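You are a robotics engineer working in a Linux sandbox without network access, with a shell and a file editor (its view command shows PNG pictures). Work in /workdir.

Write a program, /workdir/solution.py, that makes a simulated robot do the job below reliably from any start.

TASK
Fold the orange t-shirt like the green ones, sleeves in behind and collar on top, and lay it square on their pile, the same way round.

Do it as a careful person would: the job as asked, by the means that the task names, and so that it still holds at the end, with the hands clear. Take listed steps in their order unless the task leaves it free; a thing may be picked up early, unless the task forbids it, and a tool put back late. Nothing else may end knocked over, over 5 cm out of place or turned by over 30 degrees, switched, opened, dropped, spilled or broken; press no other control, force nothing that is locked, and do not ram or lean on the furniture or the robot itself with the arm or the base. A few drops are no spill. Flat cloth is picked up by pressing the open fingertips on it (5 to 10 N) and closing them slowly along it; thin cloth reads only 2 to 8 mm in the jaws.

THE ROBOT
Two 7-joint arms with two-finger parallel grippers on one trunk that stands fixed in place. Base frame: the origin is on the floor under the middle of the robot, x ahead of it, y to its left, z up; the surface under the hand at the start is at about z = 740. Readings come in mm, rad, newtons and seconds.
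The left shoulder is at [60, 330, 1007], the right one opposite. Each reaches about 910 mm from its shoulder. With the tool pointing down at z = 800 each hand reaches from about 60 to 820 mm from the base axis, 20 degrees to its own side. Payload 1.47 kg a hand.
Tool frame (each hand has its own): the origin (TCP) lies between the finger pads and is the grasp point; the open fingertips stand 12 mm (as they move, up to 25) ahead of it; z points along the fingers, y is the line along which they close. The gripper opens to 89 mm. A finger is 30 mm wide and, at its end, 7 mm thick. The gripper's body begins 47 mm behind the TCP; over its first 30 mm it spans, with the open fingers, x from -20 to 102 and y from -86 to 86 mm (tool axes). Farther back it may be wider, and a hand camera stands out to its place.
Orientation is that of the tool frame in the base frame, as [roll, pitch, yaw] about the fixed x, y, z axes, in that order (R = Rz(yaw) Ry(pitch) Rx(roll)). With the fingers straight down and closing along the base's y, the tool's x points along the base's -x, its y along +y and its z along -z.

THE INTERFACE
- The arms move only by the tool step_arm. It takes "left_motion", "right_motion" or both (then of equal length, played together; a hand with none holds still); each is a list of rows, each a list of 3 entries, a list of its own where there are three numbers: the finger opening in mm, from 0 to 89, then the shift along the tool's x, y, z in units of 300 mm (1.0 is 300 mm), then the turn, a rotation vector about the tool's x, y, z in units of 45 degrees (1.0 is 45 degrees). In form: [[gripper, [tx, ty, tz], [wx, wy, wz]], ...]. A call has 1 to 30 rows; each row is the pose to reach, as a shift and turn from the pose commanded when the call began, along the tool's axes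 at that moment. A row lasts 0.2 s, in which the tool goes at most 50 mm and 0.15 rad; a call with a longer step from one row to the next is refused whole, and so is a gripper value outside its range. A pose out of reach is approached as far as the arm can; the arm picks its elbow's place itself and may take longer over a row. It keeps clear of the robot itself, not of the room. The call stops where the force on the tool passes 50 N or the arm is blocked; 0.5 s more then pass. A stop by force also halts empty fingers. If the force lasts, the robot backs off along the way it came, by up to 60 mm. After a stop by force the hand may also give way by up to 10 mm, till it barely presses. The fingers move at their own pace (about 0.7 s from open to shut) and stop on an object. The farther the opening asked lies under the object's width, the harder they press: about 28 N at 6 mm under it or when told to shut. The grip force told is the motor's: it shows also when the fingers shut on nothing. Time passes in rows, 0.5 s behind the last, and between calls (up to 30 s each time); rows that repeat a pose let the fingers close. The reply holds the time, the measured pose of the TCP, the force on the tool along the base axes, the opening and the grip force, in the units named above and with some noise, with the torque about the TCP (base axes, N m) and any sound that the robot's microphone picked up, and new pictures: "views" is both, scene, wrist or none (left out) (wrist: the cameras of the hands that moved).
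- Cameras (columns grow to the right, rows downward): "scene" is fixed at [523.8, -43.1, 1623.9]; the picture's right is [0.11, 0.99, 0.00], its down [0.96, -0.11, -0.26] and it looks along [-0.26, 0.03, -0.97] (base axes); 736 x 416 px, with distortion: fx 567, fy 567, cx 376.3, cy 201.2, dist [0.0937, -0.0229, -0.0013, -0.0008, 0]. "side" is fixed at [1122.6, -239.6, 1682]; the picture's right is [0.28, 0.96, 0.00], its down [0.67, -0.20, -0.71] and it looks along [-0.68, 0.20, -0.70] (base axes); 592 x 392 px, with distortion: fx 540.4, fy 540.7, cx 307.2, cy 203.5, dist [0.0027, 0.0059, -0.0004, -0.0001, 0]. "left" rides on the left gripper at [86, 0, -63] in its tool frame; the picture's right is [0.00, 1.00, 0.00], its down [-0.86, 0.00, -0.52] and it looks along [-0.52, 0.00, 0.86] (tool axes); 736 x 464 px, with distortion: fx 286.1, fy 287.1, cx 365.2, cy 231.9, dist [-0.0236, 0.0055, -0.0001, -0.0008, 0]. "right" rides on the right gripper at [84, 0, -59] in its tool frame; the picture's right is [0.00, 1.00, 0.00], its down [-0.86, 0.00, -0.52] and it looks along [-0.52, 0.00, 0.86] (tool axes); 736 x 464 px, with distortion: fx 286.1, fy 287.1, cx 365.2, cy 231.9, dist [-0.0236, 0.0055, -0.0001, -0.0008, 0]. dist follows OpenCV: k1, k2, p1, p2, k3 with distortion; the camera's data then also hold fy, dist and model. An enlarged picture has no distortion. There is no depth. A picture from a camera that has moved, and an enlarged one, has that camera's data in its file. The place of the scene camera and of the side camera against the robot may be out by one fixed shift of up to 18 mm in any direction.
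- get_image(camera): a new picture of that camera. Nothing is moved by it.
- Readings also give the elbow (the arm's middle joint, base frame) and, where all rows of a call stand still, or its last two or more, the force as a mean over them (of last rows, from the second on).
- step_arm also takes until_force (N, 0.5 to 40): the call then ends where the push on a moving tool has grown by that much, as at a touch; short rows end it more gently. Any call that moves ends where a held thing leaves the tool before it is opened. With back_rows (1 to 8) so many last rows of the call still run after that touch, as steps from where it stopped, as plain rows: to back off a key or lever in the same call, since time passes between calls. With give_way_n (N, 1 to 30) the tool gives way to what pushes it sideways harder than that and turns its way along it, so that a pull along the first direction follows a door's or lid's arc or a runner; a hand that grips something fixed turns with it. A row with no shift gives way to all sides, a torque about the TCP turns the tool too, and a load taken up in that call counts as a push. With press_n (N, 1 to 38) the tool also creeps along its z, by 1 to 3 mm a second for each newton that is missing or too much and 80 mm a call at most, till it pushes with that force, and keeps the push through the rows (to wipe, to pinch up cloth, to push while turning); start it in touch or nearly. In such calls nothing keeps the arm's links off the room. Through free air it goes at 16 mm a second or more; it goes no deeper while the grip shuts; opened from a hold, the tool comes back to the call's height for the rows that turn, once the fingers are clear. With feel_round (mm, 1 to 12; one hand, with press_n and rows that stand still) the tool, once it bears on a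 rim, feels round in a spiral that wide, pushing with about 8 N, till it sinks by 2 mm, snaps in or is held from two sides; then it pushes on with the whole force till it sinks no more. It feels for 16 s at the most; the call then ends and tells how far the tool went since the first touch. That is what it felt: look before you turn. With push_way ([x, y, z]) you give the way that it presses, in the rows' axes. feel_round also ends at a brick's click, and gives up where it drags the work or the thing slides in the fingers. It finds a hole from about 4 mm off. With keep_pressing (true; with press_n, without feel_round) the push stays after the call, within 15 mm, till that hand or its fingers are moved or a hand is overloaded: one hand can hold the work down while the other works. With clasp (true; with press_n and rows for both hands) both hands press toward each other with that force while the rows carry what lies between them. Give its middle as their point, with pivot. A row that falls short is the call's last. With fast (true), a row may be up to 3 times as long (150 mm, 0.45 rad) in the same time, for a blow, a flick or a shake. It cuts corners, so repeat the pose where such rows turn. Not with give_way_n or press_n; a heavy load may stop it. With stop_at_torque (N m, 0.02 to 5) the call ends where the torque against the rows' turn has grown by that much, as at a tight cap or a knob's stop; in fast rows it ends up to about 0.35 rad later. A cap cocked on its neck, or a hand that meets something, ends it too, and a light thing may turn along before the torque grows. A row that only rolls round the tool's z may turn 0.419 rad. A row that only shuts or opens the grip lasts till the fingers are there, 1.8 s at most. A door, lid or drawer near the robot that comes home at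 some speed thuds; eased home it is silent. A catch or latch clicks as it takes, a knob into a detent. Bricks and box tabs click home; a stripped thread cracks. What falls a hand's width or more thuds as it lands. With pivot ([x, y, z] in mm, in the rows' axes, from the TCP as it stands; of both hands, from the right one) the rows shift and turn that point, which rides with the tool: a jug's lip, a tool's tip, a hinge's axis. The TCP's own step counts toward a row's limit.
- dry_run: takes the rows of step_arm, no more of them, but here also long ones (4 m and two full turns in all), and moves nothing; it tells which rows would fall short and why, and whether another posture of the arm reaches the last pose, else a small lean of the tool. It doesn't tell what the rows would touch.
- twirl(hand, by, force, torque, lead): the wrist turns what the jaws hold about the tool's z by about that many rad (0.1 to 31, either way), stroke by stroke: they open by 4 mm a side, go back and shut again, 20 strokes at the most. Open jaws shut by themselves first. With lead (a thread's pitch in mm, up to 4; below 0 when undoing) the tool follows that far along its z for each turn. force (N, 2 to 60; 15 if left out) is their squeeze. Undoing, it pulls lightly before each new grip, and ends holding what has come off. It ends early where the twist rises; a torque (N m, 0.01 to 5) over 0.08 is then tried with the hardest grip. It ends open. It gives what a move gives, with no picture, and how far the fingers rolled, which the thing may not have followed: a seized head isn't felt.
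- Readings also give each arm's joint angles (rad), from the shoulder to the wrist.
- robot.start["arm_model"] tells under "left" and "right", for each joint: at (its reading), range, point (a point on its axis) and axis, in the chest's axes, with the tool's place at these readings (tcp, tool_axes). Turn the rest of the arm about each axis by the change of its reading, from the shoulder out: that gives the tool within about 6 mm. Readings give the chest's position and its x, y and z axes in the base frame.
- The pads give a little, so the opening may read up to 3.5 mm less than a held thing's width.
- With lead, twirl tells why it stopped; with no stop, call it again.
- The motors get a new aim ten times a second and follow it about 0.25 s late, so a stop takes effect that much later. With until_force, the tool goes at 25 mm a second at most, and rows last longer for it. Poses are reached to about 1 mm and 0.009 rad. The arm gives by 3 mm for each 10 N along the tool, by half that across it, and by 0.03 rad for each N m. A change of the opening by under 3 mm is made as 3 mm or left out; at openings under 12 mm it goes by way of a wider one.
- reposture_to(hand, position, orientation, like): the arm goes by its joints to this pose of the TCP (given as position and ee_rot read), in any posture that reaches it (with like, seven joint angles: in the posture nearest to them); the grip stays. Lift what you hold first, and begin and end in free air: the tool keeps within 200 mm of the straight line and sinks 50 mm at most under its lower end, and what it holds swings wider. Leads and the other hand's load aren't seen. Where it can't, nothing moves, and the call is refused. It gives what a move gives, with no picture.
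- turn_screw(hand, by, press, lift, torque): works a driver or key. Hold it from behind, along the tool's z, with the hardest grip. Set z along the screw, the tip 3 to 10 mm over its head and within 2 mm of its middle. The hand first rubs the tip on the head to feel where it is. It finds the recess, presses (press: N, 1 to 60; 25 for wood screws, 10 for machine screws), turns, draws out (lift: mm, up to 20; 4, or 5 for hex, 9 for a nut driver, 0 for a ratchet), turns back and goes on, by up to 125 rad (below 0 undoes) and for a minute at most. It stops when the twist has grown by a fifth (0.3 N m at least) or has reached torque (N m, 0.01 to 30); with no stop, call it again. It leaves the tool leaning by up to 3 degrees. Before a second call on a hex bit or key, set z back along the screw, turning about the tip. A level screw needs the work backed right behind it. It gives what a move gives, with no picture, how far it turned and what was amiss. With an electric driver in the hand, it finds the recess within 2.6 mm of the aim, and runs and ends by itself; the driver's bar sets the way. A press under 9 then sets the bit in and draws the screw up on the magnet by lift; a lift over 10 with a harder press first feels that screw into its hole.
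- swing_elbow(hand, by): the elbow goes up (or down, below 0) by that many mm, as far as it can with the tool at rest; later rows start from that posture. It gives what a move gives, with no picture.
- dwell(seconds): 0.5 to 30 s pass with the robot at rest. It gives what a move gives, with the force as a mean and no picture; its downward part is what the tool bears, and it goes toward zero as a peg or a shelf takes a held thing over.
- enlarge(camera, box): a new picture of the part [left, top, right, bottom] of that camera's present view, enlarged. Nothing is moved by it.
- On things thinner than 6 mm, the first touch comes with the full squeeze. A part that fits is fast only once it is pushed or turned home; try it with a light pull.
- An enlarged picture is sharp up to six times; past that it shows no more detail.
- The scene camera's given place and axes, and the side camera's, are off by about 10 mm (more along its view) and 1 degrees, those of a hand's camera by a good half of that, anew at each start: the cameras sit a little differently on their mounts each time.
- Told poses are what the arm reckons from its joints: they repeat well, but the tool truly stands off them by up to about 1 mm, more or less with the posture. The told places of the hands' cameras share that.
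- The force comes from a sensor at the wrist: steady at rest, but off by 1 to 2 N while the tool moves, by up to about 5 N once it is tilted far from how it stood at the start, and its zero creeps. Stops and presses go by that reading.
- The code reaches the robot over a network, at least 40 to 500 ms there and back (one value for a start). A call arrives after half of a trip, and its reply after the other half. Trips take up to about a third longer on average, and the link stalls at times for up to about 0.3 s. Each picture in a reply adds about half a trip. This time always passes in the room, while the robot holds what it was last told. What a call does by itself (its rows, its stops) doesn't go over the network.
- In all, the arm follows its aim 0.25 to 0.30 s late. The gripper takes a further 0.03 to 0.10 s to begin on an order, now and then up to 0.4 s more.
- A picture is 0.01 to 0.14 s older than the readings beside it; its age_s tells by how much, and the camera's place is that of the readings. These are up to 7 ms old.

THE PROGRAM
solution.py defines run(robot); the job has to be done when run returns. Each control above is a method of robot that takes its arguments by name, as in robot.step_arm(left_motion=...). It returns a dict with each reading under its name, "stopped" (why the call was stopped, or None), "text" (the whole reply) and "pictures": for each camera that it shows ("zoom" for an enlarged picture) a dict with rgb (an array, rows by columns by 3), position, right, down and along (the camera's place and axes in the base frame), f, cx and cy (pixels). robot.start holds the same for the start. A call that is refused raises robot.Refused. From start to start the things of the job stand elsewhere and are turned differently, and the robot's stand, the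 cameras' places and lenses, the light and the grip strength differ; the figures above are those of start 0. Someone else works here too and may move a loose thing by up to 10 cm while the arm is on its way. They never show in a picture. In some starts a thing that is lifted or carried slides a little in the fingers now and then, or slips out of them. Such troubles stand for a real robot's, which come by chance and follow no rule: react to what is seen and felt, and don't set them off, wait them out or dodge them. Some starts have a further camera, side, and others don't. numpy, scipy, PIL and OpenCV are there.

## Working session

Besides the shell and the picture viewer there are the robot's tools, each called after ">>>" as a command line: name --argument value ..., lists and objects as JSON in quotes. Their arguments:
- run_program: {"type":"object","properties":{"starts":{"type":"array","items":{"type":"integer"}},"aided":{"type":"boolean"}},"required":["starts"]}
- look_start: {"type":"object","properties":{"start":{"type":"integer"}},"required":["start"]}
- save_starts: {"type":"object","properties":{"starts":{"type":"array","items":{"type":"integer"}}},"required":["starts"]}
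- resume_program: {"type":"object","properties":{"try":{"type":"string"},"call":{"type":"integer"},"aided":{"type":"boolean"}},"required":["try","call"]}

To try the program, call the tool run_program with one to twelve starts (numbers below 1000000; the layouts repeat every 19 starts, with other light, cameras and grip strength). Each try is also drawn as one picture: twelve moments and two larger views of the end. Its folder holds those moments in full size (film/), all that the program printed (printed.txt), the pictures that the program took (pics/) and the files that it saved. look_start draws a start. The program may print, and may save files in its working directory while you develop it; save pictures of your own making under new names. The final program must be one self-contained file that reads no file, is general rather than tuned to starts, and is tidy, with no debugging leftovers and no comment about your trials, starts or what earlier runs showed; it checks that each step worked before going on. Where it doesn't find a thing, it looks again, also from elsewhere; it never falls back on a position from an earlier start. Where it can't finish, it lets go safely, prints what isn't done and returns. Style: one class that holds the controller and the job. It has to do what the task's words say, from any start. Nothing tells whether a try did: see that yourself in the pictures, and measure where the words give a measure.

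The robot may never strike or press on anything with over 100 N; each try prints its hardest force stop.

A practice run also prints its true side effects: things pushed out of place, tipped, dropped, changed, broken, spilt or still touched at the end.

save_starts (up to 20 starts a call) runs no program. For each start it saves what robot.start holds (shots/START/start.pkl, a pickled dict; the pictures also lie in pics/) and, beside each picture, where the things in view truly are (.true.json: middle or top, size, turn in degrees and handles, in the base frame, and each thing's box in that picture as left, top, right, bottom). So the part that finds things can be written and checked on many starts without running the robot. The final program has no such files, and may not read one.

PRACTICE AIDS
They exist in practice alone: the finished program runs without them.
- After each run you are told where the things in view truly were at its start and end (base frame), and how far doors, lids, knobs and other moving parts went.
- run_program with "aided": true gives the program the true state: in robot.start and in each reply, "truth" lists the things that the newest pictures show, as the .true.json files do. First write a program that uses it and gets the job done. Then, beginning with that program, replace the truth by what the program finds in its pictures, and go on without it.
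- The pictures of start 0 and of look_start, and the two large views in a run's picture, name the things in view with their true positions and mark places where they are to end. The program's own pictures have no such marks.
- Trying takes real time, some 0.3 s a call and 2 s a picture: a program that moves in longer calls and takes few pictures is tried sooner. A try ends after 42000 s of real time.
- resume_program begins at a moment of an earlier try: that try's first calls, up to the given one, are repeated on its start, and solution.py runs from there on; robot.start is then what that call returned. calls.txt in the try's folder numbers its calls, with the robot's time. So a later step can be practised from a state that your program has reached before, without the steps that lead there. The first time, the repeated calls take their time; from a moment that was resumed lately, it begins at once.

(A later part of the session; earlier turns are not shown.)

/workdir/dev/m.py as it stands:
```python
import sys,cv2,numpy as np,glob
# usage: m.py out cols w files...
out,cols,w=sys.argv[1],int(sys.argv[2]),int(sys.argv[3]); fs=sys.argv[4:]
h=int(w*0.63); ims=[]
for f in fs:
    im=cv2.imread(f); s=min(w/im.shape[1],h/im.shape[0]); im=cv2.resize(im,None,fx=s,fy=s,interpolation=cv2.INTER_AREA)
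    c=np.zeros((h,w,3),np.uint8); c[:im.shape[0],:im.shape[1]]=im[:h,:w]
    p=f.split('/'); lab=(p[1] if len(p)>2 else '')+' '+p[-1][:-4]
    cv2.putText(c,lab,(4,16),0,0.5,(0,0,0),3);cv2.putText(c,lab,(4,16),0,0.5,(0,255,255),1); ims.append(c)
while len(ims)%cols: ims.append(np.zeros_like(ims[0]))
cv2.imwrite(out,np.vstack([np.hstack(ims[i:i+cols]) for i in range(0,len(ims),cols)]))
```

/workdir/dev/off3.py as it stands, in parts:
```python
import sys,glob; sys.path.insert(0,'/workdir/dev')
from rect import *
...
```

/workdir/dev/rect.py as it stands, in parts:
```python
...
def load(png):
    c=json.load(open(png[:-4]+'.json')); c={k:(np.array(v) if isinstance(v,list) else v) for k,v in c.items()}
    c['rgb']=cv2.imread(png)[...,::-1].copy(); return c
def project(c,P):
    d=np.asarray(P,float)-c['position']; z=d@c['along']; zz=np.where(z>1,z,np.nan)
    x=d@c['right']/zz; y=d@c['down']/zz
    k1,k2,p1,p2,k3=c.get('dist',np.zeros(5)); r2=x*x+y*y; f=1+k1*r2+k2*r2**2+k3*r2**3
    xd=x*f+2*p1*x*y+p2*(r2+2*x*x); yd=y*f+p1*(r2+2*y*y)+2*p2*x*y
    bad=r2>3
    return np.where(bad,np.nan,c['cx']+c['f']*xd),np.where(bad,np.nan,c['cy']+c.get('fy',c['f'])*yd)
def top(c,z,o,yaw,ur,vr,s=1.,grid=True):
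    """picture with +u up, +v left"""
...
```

```bash
cd /workdir; cat > dev/sum.sh <<'E'
#!/bin/bash
for d in /workdir/runs/$1_start*; do echo "### $d"; grep -v '^  *[0-9]* \(repost\|step_a\)' $d/trace.txt | grep -v "force on the tool changed\|== survey_pile\|== feel\|true centre\|== calibrate\|mount\|   pile \|== stack\|== fold_side\|== fold_line" | cut -c1-${2:-230}; done
E
chmod +x dev/sum.sh; dev/sum.sh 013 | sed 's/array//g; s/np.float64//g'; cat > dev/ends.sh <<'E'
#!/bin/bash
cd /workdir; F=""; for d in runs/$1_start*; do F="$F $(ls $d/pics/*_right.png | tail -${2:-3})"; done; python3 dev/m.py viz/a.png ${3:-6} ${4:-330} $F
E
chmod +x dev/ends.sh; dev/ends.sh 013
```

```text
### /workdir/runs/013_start19
== survey_shirt [262.5 -57.5   2.5]
   TRUE corners [[2.0, 169.0], [0.0, -165.0], [347.0, -252.0], [349.0, 252.0]] own [[2.0, 169.0], [0.0, -165.0], [347.0, -252.0], [349.0, 252.0]] neck [435.9  -0.6] top 748.0 open 1.0
 [408.8  81.7]]
== first_fold (1, 45.0)
== easiest (35, 0)
== easiest (35, 10)
== register (([259.2,   2.3,   2.8]), (1.0))
== locate_half_folded (([259.2,   2.3,   2.8]), ([-0. , 91.3]))
   TRUE corners [[2.0, 87.0], [1.0, -163.0], [347.0, -252.0], [424.0, 78.0]] own [[-0.0, 24.0], [1.0, -163.0], [347.0, -252.0], [335.0, -74.0]] neck [432.2  -1.4] top 758.0 open 0.78
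== easiest (25, 0)
== easiest (35, 0)
== locate_strip (([265.8, -47.8,   3.4]), (442.7752968843655), (197.65235471465513))
   TRUE corners [[3.0, 101.0], [-3.0, -96.0], [426.0, -88.0], [415.0, 92.0]] own [[3.0, 56.0], [-4.0, -39.0], [336.0, 61.0], [332.0, -40.0]] neck [429.3 -11.8] top 764.0 open 0.58
== easiest (32.0, 40)
== easiest (32.0, 0)
== easiest (32.0, 40)
== easiest (32.0, 10)
== check [13.3  4.6 25.2 26.3]
   TRUE corners [[-1.0, 97.0], [4.0, -98.0], [200.0, -115.0], [203.0, 98.0]] own [[161.0, 57.0], [173.0, -73.0], [167.0, 1.0], [169.0, 35.0]] neck [215.7  -9.5] top 819.0 open 0.33
### /workdir/runs/013_start22
== survey_shirt [227.5 -74.2   2.9]
   TRUE corners [[3.0, 168.0], [-0.0, -165.0], [346.0, -254.0], [350.0, 250.0]] own [[3.0, 168.0], [-0.0, -165.0], [346.0, -254.0], [350.0, 250.0]] neck [435.9  -2.3] top 749.0 open 1.0
 [409.6  82. ]]
== first_fold (1, 45.0)
== easiest (35, 0)
== easiest (35, 0)
== register (([224.3, -13.8,   2.9]), (1.0))
== locate_half_folded (([224.3, -13.8,   2.9]), ([-0. , 91.7]))
   TRUE corners [[5.0, 92.0], [1.0, -163.0], [346.0, -254.0], [429.0, 77.0]] own [[1.0, 24.0], [1.0, -163.0], [346.0, -254.0], [336.0, -75.0]] neck [434.1  -2.3] top 758.0 open 0.78
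== easiest (25, 0)
== easiest (35, 0)
== locate_strip (([229.4, -67.2,   4.3]), (440.62280268602694), (198.95497623326838))
   TRUE corners [[4.0, 100.0], [-2.0, -97.0], [424.0, -91.0], [419.0, 91.0]] own [[4.0, 49.0], [-2.0, -38.0], [341.0, 50.0], [334.0, 31.0]] neck [427.6 -16.2] top 763.0 open 0.57
== easiest (38.0, 50)
== easiest (32.0, 10)
== easiest (32.0, 40)
== easiest (32.0, 10)
== check [ 8.  13.4 27.9 28.4]
   TRUE corners [[5.0, -96.0], [208.0, -113.0], [216.0, 88.0], [3.0, 95.0]] own [[178.0, 63.0], [176.0, -76.0], [149.0, 10.0], [184.0, 52.0]] neck [224.6 -19.4] top 819.0 open 0.34
### /workdir/runs/013_start26
== survey_shirt [240.7  29.4   2.9]
   TRUE corners [[-2.0, 167.0], [-1.0, -167.0], [345.0, -251.0], [344.0, 253.0]] own [[-2.0, 167.0], [-1.0, -167.0], [345.0, -251.0], [344.0, 253.0]] neck [432.9   0.4] top 748.0 open 1.0
 [408.5  81.4]]
== first_fold (-1, 45.0)
== easiest (35, 0)
== easiest (35, 0)
== register (([240.8, -29.9,   3.4]), (1.0))
== locate_half_folded (([240.8, -29.9,   3.4]), ([-0. , 96.2]))
   TRUE corners [[-1.0, 160.0], [2.0, -95.0], [425.0, -83.0], [344.0, 251.0]] own [[-1.0, 160.0], [-1.0, -28.0], [337.0, 70.0], [344.0, 251.0]] neck [431.2   4.3] top 758.0 open 0.78
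== easiest (35, 0)
== easiest (35, 0)
== locate_strip (([243. ,  13.2,   2.5]), (439.64697626717503), (197.4715631533847))
   TRUE corners [[-7.0, 98.0], [4.0, -98.0], [413.0, -93.0], [420.0, 100.0]] own [[-8.0, 42.0], [4.0, -50.0], [340.0, -35.0], [329.0, -34.0]] neck [424.4  23.4] top 764.0 open 0.57
== easiest (32.0, 40)
== easiest (32.0, 10)
== easiest (32.0, 40)
== easiest (32.0, 10)
== check [11.7 12.4 20.2 21.6]
   TRUE corners [[-1.0, 94.0], [7.0, -94.0], [203.0, -98.0], [210.0, 112.0]] own [[154.0, 53.0], [166.0, -55.0], [178.0, -45.0], [135.0, -18.0]] neck [221.7  26.9] top 820.0 open 0.34
### /workdir/runs/013_start28
== survey_shirt [251.5 146.1   4.5]
   TRUE corners [[2.0, 167.0], [-0.0, -166.0], [346.0, -254.0], [348.0, 252.0]] own [[2.0, 167.0], [-0.0, -166.0], [346.0, -254.0], [348.0, 252.0]] neck [434.7  -0.9] top 748.0 open 1.0
 [410.  82.]]
== first_fold (-1, (101.05797712721616))
== easiest (35, 0)
== easiest (35, 30)
== register (([261.9,  28.3,   3.9]), (1.0))
== locate_half_folded (([261.9,  28.3,   3.9]), ([-0. , 92.2]))
   TRUE corners [[2.0, 161.0], [4.0, -92.0], [426.0, -75.0], [347.0, 249.0]] own [[2.0, 161.0], [2.0, -21.0], [337.0, 77.0], [347.0, 249.0]] neck [430.6   7.8] top 758.0 open 0.77
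== easiest (25, 0)
== easiest (35, 0)
== locate_strip (([263. ,  77. ,   4.1]), (441.9040891922556), (199.89698603290827))
   TRUE corners [[2.0, 103.0], [-0.0, -99.0], [421.0, -90.0], [419.0, 93.0]] own [[-3.0, 51.0], [1.0, -46.0], [336.0, 41.0], [341.0, -47.0]] neck [428.8   9.4] top 762.0 open 0.58
== easiest (32.0, 40)
== easiest (32.0, 10)
== easiest (32.0, 40)
== easiest (32.0, 0)
== check [17.1  4.6 20.4 19.1]
   TRUE corners [[4.0, -101.0], [204.0, -106.0], [202.0, 108.0], [3.0, 93.0]] own [[176.0, 48.0], [145.0, -70.0], [138.0, -2.0], [148.0, -3.0]] neck [215.1   4.2] top 818.0 open 0.33
### /workdir/runs/013_start31
== survey_shirt [294.2  77.   15.7]
   TRUE corners [[2.0, 169.0], [-1.0, -165.0], [344.0, -253.0], [348.0, 251.0]] own [[2.0, 169.0], [-1.0, -165.0], [344.0, -253.0], [348.0, 251.0]] neck [435.5  -1.6] top 749.0 open 1.0
 [409.  83.]]
== first_fold (1, 45.0)
== easiest (15, 0)
== easiest (35, 0)
== register (([280.5, 127.9,  16.4]), (1.0))
== locate_half_folded (([280.5, 127.9,  16.4]), ([ -0.1, 102.3]))
   TRUE corners [[4.0, 96.0], [0.0, -164.0], [345.0, -254.0], [430.0, 75.0]] own [[-1.0, 38.0], [0.0, -164.0], [345.0, -254.0], [330.0, -68.0]] neck [434.1  -3.4] top 758.0 open 0.79
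== easiest (35, 0)
== easiest (25, 30)
     !! right hand out of reach, approached as far as the arm can: row 11 (row 11: the arm is stretched; short by 6.0 mm and 0.017 rad)
     !! left hand out of reach, approached as far as the arm can: row 2 (row 2: the arm would meet the other arm; short by 22.0 mm and 0.052 rad)
== locate_strip (([295.6,  83.9,  15.9]), (440.1490659364333), (195.86404522141075))
   TRUE corners [[2.0, 103.0], [1.0, -102.0], [427.0, -89.0], [413.0, 91.0]] own [[-0.0, 67.0], [2.0, -36.0], [331.0, 12.0], [327.0, 57.0]] neck [426.1 -12.9] top 770.0 open 0.57
== easiest (32.0, 40)
== easiest (32.0, 10)
== easiest (32.0, 40)
== easiest (46.0, -10)
== check [16.9  7.8 20.6 17.3]
   TRUE corners [[3.0, -94.0], [214.0, -107.0], [211.0, 98.0], [-3.0, 85.0]] own [[153.0, 69.0], [165.0, -68.0], [144.0, 14.0], [161.0, 19.0]] neck [221.2 -19.6] top 818.0 open 0.33
### /workdir/runs/013_start32
== survey_shirt [319.   51.4   7.7]
   TRUE corners [[2.0, 167.0], [-1.0, -166.0], [343.0, -255.0], [350.0, 249.0]] own [[2.0, 167.0], [-1.0, -166.0], [343.0, -255.0], [350.0, 249.0]] neck [434.4  -3.7] top 748.0 open 1.0
 [410.7  82. ]]
== first_fold (-1, 45.0)
== easiest (35, 0)
== easiest (35, 30)
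== register (([327.5, -10.2,   6.7]), (1.0))
== locate_half_folded (([327.5, -10.2,   6.7]), ([-0. , 91.5]))
   TRUE corners [[1.0, 165.0], [2.0, -91.0], [444.0, -47.0], [349.0, 250.0]] own [[1.0, 165.0], [-1.0, -22.0], [331.0, 80.0], [349.0, 250.0]] neck [431.3  -1.5] top 761.0 open 0.77
== easiest (35, 10)
== easiest (35, 10)
== locate_strip (([325.2,  41.5,   6.7]), (440.11139205288737), (199.75970936248228))
   TRUE corners [[0.0, 98.0], [0.0, -98.0], [414.0, -95.0], [422.0, 93.0]] own [[-1.0, 41.0], [1.0, -43.0], [329.0, -25.0], [329.0, -25.0]] neck [427.4   5.7] top 764.0 open 0.57
== easiest (32.0, 40)
== easiest (32.0, 10)
== easiest (32.0, 40)
== easiest (32.0, 10)
== check [10.3  9.  22.  16.4]
   TRUE corners [[3.0, 96.0], [5.0, -99.0], [202.0, -115.0], [218.0, 96.0]] own [[165.0, 68.0], [142.0, -44.0], [144.0, -18.0], [144.0, 1.0]] neck [221.    0.2] top 819.0 open 0.33
### /workdir/runs/013_start34
== survey_shirt [240.1 -35.8   6.4]
   TRUE corners [[4.0, 167.0], [1.0, -165.0], [346.0, -255.0], [351.0, 249.0]] own [[4.0, 167.0], [1.0, -165.0], [346.0, -255.0], [351.0, 249.0]] neck [436.2  -3.7] top 748.0 open 1.0
 [411.   82.4]]
== first_fold (1, 45.0)
== easiest (35, 0)
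== easiest (35, 0)
== register (([234.2,  29.9,   5.5]), (1.0))
== locate_half_folded (([234.2,  29.9,   5.5]), ([-0. , 90.7]))
   TRUE corners [[8.0, 90.0], [1.0, -165.0], [345.0, -255.0], [428.0, 79.0]] own [[2.0, 22.0], [1.0, -165.0], [345.0, -255.0], [338.0, -74.0]] neck [435.3  -5.6] top 758.0 open 0.78
== easiest (35, 0)
== easiest (35, 0)
== locate_strip (([238.1, -20.9,   6.9]), (444.23512044034965), (190.8458433946258))
   TRUE corners [[6.0, 98.0], [2.0, -100.0], [427.0, -95.0], [420.0, 90.0]] own [[5.0, 44.0], [-3.0, -37.0], [336.0, 62.0], [345.0, -45.0]] neck [432.  -17.4] top 762.0 open 0.56
== easiest (32.0, 40)
== easiest (32.0, 0)
== easiest (32.0, 40)
== easiest (32.0, 10)
     !! left hand out of reach, approached as far as the arm can: row 2 (row 2: the arm would meet the other arm; short by 9.0 mm and 0.0 rad)
== check [ 8.4 10.8 30.1 29.4]
   TRUE corners [[2.0, 94.0], [2.0, -91.0], [203.0, -120.0], [194.0, 110.0]] own [[165.0, 60.0], [182.0, -66.0], [167.0, 24.0], [163.0, 20.0]] neck [222.6 -24. ] top 820.0 open 0.33
### /workdir/runs/013_start35
== survey_shirt [262.  -81.9   6.5]
   TRUE corners [[-0.0, 167.0], [-2.0, -166.0], [345.0, -253.0], [346.0, 252.0]] own [[-0.0, 167.0], [-2.0, -166.0], [345.0, -253.0], [346.0, 252.0]] neck [433.6  -1. ] top 748.0 open 1.0
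 [409.3  82. ]]
== first_fold (1, (76.33244575410768))
== easiest (35, 0)
== easiest (35, 0)
== register (([252.4,   9.4,   6.1]), (1.0))
== locate_half_folded (([252.4,   9.4,   6.1]), ([-0. , 94.2]))
   TRUE corners [[0.0, 92.0], [-1.0, -165.0], [345.0, -253.0], [425.0, 77.0]] own [[-5.0, 27.0], [-1.0, -165.0], [345.0, -253.0], [333.0, -72.0]] neck [431.   -0.5] top 759.0 open 0.79
== easiest (35, 10)
== easiest (35, 10)
== locate_strip (([258.4, -44.7,   7.9]), (440.1358372438526), (195.15934765480415))
   TRUE corners [[1.0, 98.0], [-2.0, -101.0], [424.0, -94.0], [416.0, 90.0]] own [[-0.0, 53.0], [-2.0, -34.0], [344.0, 49.0], [338.0, 28.0]] neck [426.3 -17.3] top 764.0 open 0.57
== easiest (32.0, 40)
== easiest (32.0, 10)
== easiest (32.0, 40)
== easiest (32.0, 10)
== check [ 3.1 11.5 15.4 24.9]
   TRUE corners [[5.0, 90.0], [11.0, -94.0], [218.0, -98.0], [205.0, 102.0]] own [[157.0, 52.0], [172.0, -71.0], [161.0, 23.0], [173.0, 59.0]] neck [225.8 -12.3] top 820.0 open 0.32
```

View /workdir/viz/a.png

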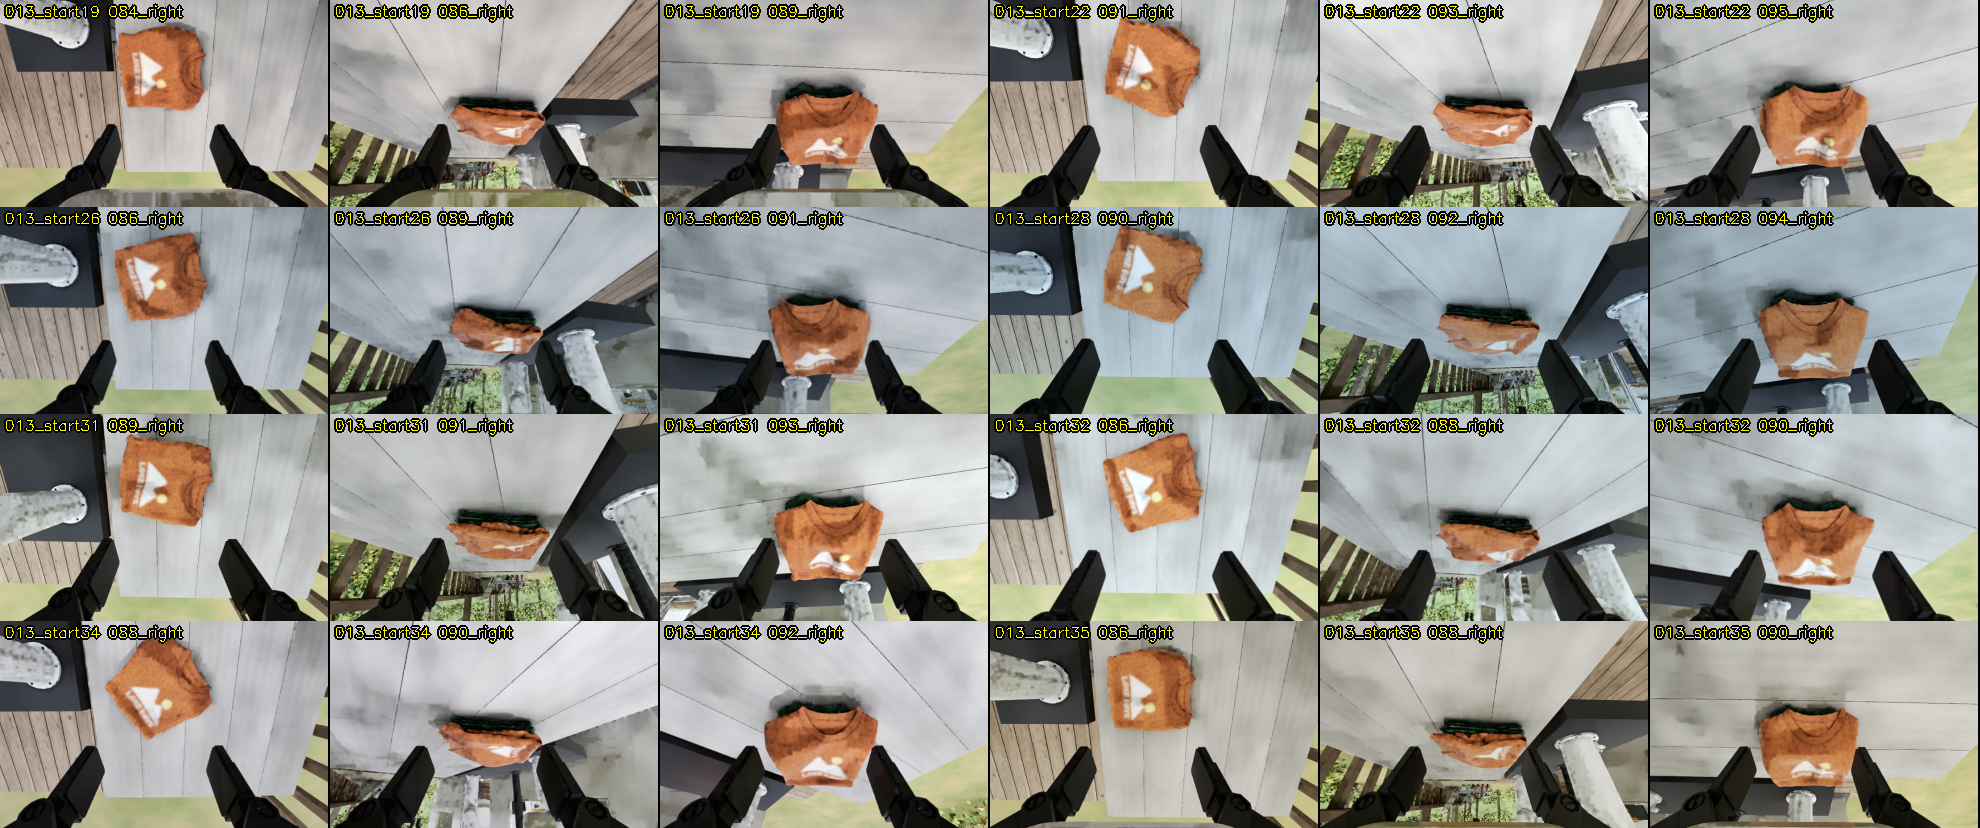

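```bash
cd /workdir && cat > dev/tops.py <<'E'
# usage: tops.py run  -> rectified strip + final views
import sys,glob,re; sys.path.insert(0,'/workdir/dev')
from rect import *
from scipy.spatial.transform import Rotation
def nums(s): return [float(x) for x in re.findall(r'-?\d+\.?\d*(?:e-?\d+)?',s.replace('float64',''))]
def fix(c,m):
    A=np.array([c[k] for k in('right','down','along')]).T; c['position']=c['position']+A@m[3:]; A=A@Rotation.from_rotvec(m[:3],degrees=True).as_matrix()
    c['right'],c['down'],c['along']=A.T; return c
rows=[[],[]]
for d in sorted(glob.glob(f'/workdir/runs/{sys.argv[1]}_start*')):
    T=open(d+'/trace.txt').read().split('\n')
    m=np.array(nums([l for l in T if 'mount' in l][-1])); p=nums([l for l in T if l.startswith('   pile ')][-1]); st=nums([l for l in T if 'locate_strip' in l][-1])
    fs=sorted(glob.glob(d+'/pics/*_right.png'))
    a=top(fix(load(fs[-4]),m),748,st[:2],st[2],(-15,460),(-122,122),1,grid=False)
    b=top(fix(load(fs[-3]),m),p[5]+18,p[:2],p[2],(-30,260),(-122,122),1,grid=False)
    cv2.rectangle(b,(122-94,260-226),(122+94,260+3),(255,0,0),1)
    for v in (-90,90,0): cv2.line(a,(122+v,0),(122+v,999),(255,0,0),1)
    cv2.putText(a,d[-6:],(2,14),0,.5,(0,0,0),1)
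    rows[0].append(np.vstack([a,b]))
cv2.imwrite('/workdir/viz/a.png',np.hstack(rows[0]))
E
python3 dev/tops.py 013; grep -A30 "easiest (25, 30)" runs/013_start31/trace.txt | cut -c1-220 | head -16; grep -B12 -A3 "meet the other" runs/013_start34/trace.txt | cut -c1-220
```

```text
== easiest (25, 30)
   38 repost t=82.2 real=486 | l [ 400  430 1045] F[0 0 0] w88.9 g0 q[-0.6 -0.4  0.2  2.2  0.1  1.3 -1.2] | r [686 156 919] F[0 0 0] w88.9 g0 q[ 0.6  0.9  0.2  1.  -0.5  0.8  0.7]
   39 repost t=85.6 real=488 | l [326  50 914] F[0 0 0] w88.9 g0 q[ 0.5 -0.2  0.3  2.4  0.1  0.9  1. ] | r [686 156 919] F[0 0 0] w88.9 g0 q[ 0.6  0.9  0.2  1.  -0.5  0.8  0.7]
   40 step_a t=87.4 real=496 | l [326  49 769] F[0 0 2] w36.1 g0 q[ 0.5  0.1  0.3  2.6 -0.1  0.5  1.2] | r [686 156 772] F[0 0 1] w35.7 g0 q[ 0.6  1.1  0.1  1.  -0.6  0.6  0.8]
   41 step_a t=95.7 real=645 | l [327  49 769] F[0 1 7] w4.9 g6 q[ 0.5  0.1  0.3  2.6 -0.1  0.4  1.2] | r [692 158 771] F[ 0 -1  7] w4.6 g3 q[ 0.6  1.2  0.1  1.  -0.6  0.6  0.8]
   42 step_a t=98.7 real=694 | l [288 173 926] F[0 0 0] w4.6 g4 q[ 0.4 -0.3  0.3  2.4 -0.2  1.4  1.1] | r [651 278 924] F[0 0 0] w2.7 g28 q[ 0.7  1.3  0.4  0.4 -0.3  0.9  0.5]
     !! right hand out of reach, approached as far as the arm can: row 11 (row 11: the arm is stretched; short by 6.0 mm and 0.017 rad)
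   43 step_a t=102.5 real=752 | l [341  -7 770] F[0 0 0] w4.6 g5 q[ 0.7  0.7  0.4  1.7 -0.4  1.4  1.5] | r [705 103 778] F[0 0 0] w2.7 g28 q[ 0.2  1.1  0.6  1.3 -0.2  0.3  0.1]
   44 step_a t=103.6 real=767 | l [340  -7 770] F[-1  0  2] w19.8 g0 q[ 0.7  0.7  0.4  1.7 -0.4  1.4  1.5] | r [706 104 778] F[ 0 -1  0] w20.1 g0 q[ 0.2  1.1  0.6  1.3 -0.2  0.3  0.1]
   45 step_a t=105.1 real=780 | l [351 -40 788] F[0 0 0] w19.8 g0 q[ 0.7  0.7  0.4  1.6 -0.4  1.5  1.5] | r [714  70 795] F[0 0 0] w20.1 g0 q[ 0.1  1.1  0.6  1.4 -0.2  0.3  0. ]
   46 step_a t=106.3 real=781 | l [352 -43 829] F[0 0 0] w19.8 g0 q[ 0.7  0.6  0.4  1.6 -0.3  1.5  1.5] | r [715  65 857] F[0 0 0] w20.1 g0 q[ 0.2  0.9  0.5  1.4 -0.2  0.4  0.2]
     !! left hand out of reach, approached as far as the arm can: row 2 (row 2: the arm would meet the other arm; short by 22.0 mm and 0.052 rad)
   47 step_a t=107.8 real=782 | l [352 -43 829] F[0 0 0] w88.9 g0 q[ 0.7  0.6  0.4  1.6 -0.3  1.5  1.5] | r [715  65 857] F[0 0 0] w88.9 g0 q[ 0.2  0.9  0.5  1.4 -0.2  0.4  0.2]
== fold_side [296.   75.2  16.4]
   48 repost t=111.0 real=784 | l [352 -43 829] F[0 0 0] w88.9 g0 q[ 0.7  0.6  0.4  1.6 -0.3  1.5  1.5] | r [ 380 -325 1043] F[0 0 0] w88.9 g0 q[-0.4 -0.5  0.1  2.3  0.4  1.4 -1.9]
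== survey_pile None
== easiest (32.0, 10)
   53 repost t=128.1 real=774 | l [ 400  430 1045] F[0 0 0] w88.4 g0 q[-0.6 -0.4  0.2  2.2  0.1  1.3 -1.2] | r [ 455 -124  924] F[0 0 0] w88.8 g0 q[ 0.  -0.1  0.3  2.3  0.4  0.9  1.5]
   54 repost t=130.0 real=775 | l [424 132 923] F[0 0 0] w88.4 g0 q[ 0.2 -0.2  0.2  2.5  0.4  0.8 -1.4] | r [ 455 -125  924] F[0 0 0] w88.8 g0 q[ 0.  -0.1  0.3  2.3  0.4  0.9  1.5]
   55 step_a t=131.4 real=776 | l [431  72 844] F[0 0 0] w43.6 g0 q[ 0.3  0.   0.3  2.4  0.5  0.5 -1.3] | r [448 -65 843] F[0 0 0] w44.0 g0 q[0.1 0.1 0.4 2.3 0.4 0.6 1.6]
   56 step_a t=132.7 real=781 | l [430  72 774] F[0 0 0] w43.6 g0 q[ 0.2  0.2  0.3  2.5  0.6  0.3 -1.4] | r [448 -66 776] F[0 0 0] w44.0 g0 q[0.2 0.3 0.3 2.3 0.5 0.4 1.5]
   57 step_a t=142.4 real=963 | l [432  69 772] F[-1  1  7] w7.6 g13 q[ 0.2  0.3  0.3  2.4  0.6  0.3 -1.4] | r [450 -62 772] F[-1  0  7] w8.0 g13 q[0.2 0.3 0.3 2.3 0.5 0.4 1.5]
   58 step_a t=143.8 real=992 | l [430  73 811] F[0 0 0] w7.2 g13 q[ 0.2  0.1  0.3  2.5  0.5  0.4 -1.4] | r [446 -66 810] F[-1  0  0] w6.8 g10 q[0.2 0.2 0.3 2.3 0.5 0.5 1.6]
   59 step_a t=147.0 real=1048 | l [ 425   79 1045] F[ 0 -1 -1] w6.8 g12 q[ 0.3 -0.5  0.2  2.5  0.7  0.7 -1.5] | r [ 443  -72 1045] F[-1  2 -1] w6.8 g9 q[ 0.2 -0.3  0.2  2.3  0.7  0.9  1.4]
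   60 step_a t=151.1 real=1118 | l [ 447 -280 1042] F[ 0  0 -1] w6.4 g11 q[-1.3 -0.8  2.   1.4  0.   0.8  0. ] | r [ 537 -402 1040] F[-2  2 -1] w6.4 g9 q[-0.1  0.2 -0.4  1.8  0.8  1.6 -0. ]
   61 step_a t=155.5 real=1207 | l [ 293 -395  828] F[1 0 0] w6.0 g9 q[-1.5 -0.9  2.7  1.4  0.3  0.4  0.3] | r [ 382 -520  826] F[-2  1  1] w6.4 g8 q[-0.2  0.3 -0.5  2.1  0.4  1.3 -0.1]
   62 step_a t=157.7 real=1246 | l [ 293 -396  825] F[0 0 0] w30.0 g0 q[-1.5 -0.9  2.7  1.4  0.3  0.4  0.3] | r [ 381 -519  826] F[-1  0  0] w30.0 g0 q[-0.2  0.3 -0.5  2.1  0.4  1.3 -0.1]
   63 step_a t=158.9 real=1263 | l [ 290 -393  842] F[0 0 0] w30.0 g0 q[-1.5 -0.9  2.6  1.4  0.3  0.4  0.3] | r [ 382 -526  849] F[-1  0 -1] w30.4 g0 q[-0.2  0.3 -0.5  2.1  0.4  1.4 -0.1]
     !! left hand out of reach, approached as far as the arm can: row 2 (row 2: the arm would meet the other arm; short by 9.0 mm and 0.0 rad)
   64 step_a t=162.7 real=1268 | l [ 399  109 1043] F[0 0 0] w30.0 g0 q[-1.8  0.6  2.4  2.3 -0.1  1.1 -0.9] | r [ 382 -525  849] F[-1  0  0] w30.4 g0 q[-0.2  0.3 -0.5  2.1  0.4  1.4 -0.1]
== stack None
   65 repost t=166.2 real=1271 | l [ 400  430 1045] F[0 1 0] w30.0 g0 q[-0.6 -0.4  0.2  2.2  0.1  1.3 -1.2] | r [ 382 -525  849] F[-1  0  0] w30.4 g0 q[-0.2  0.3 -0.5  2.1  0.4  1.4 -0.1]
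```

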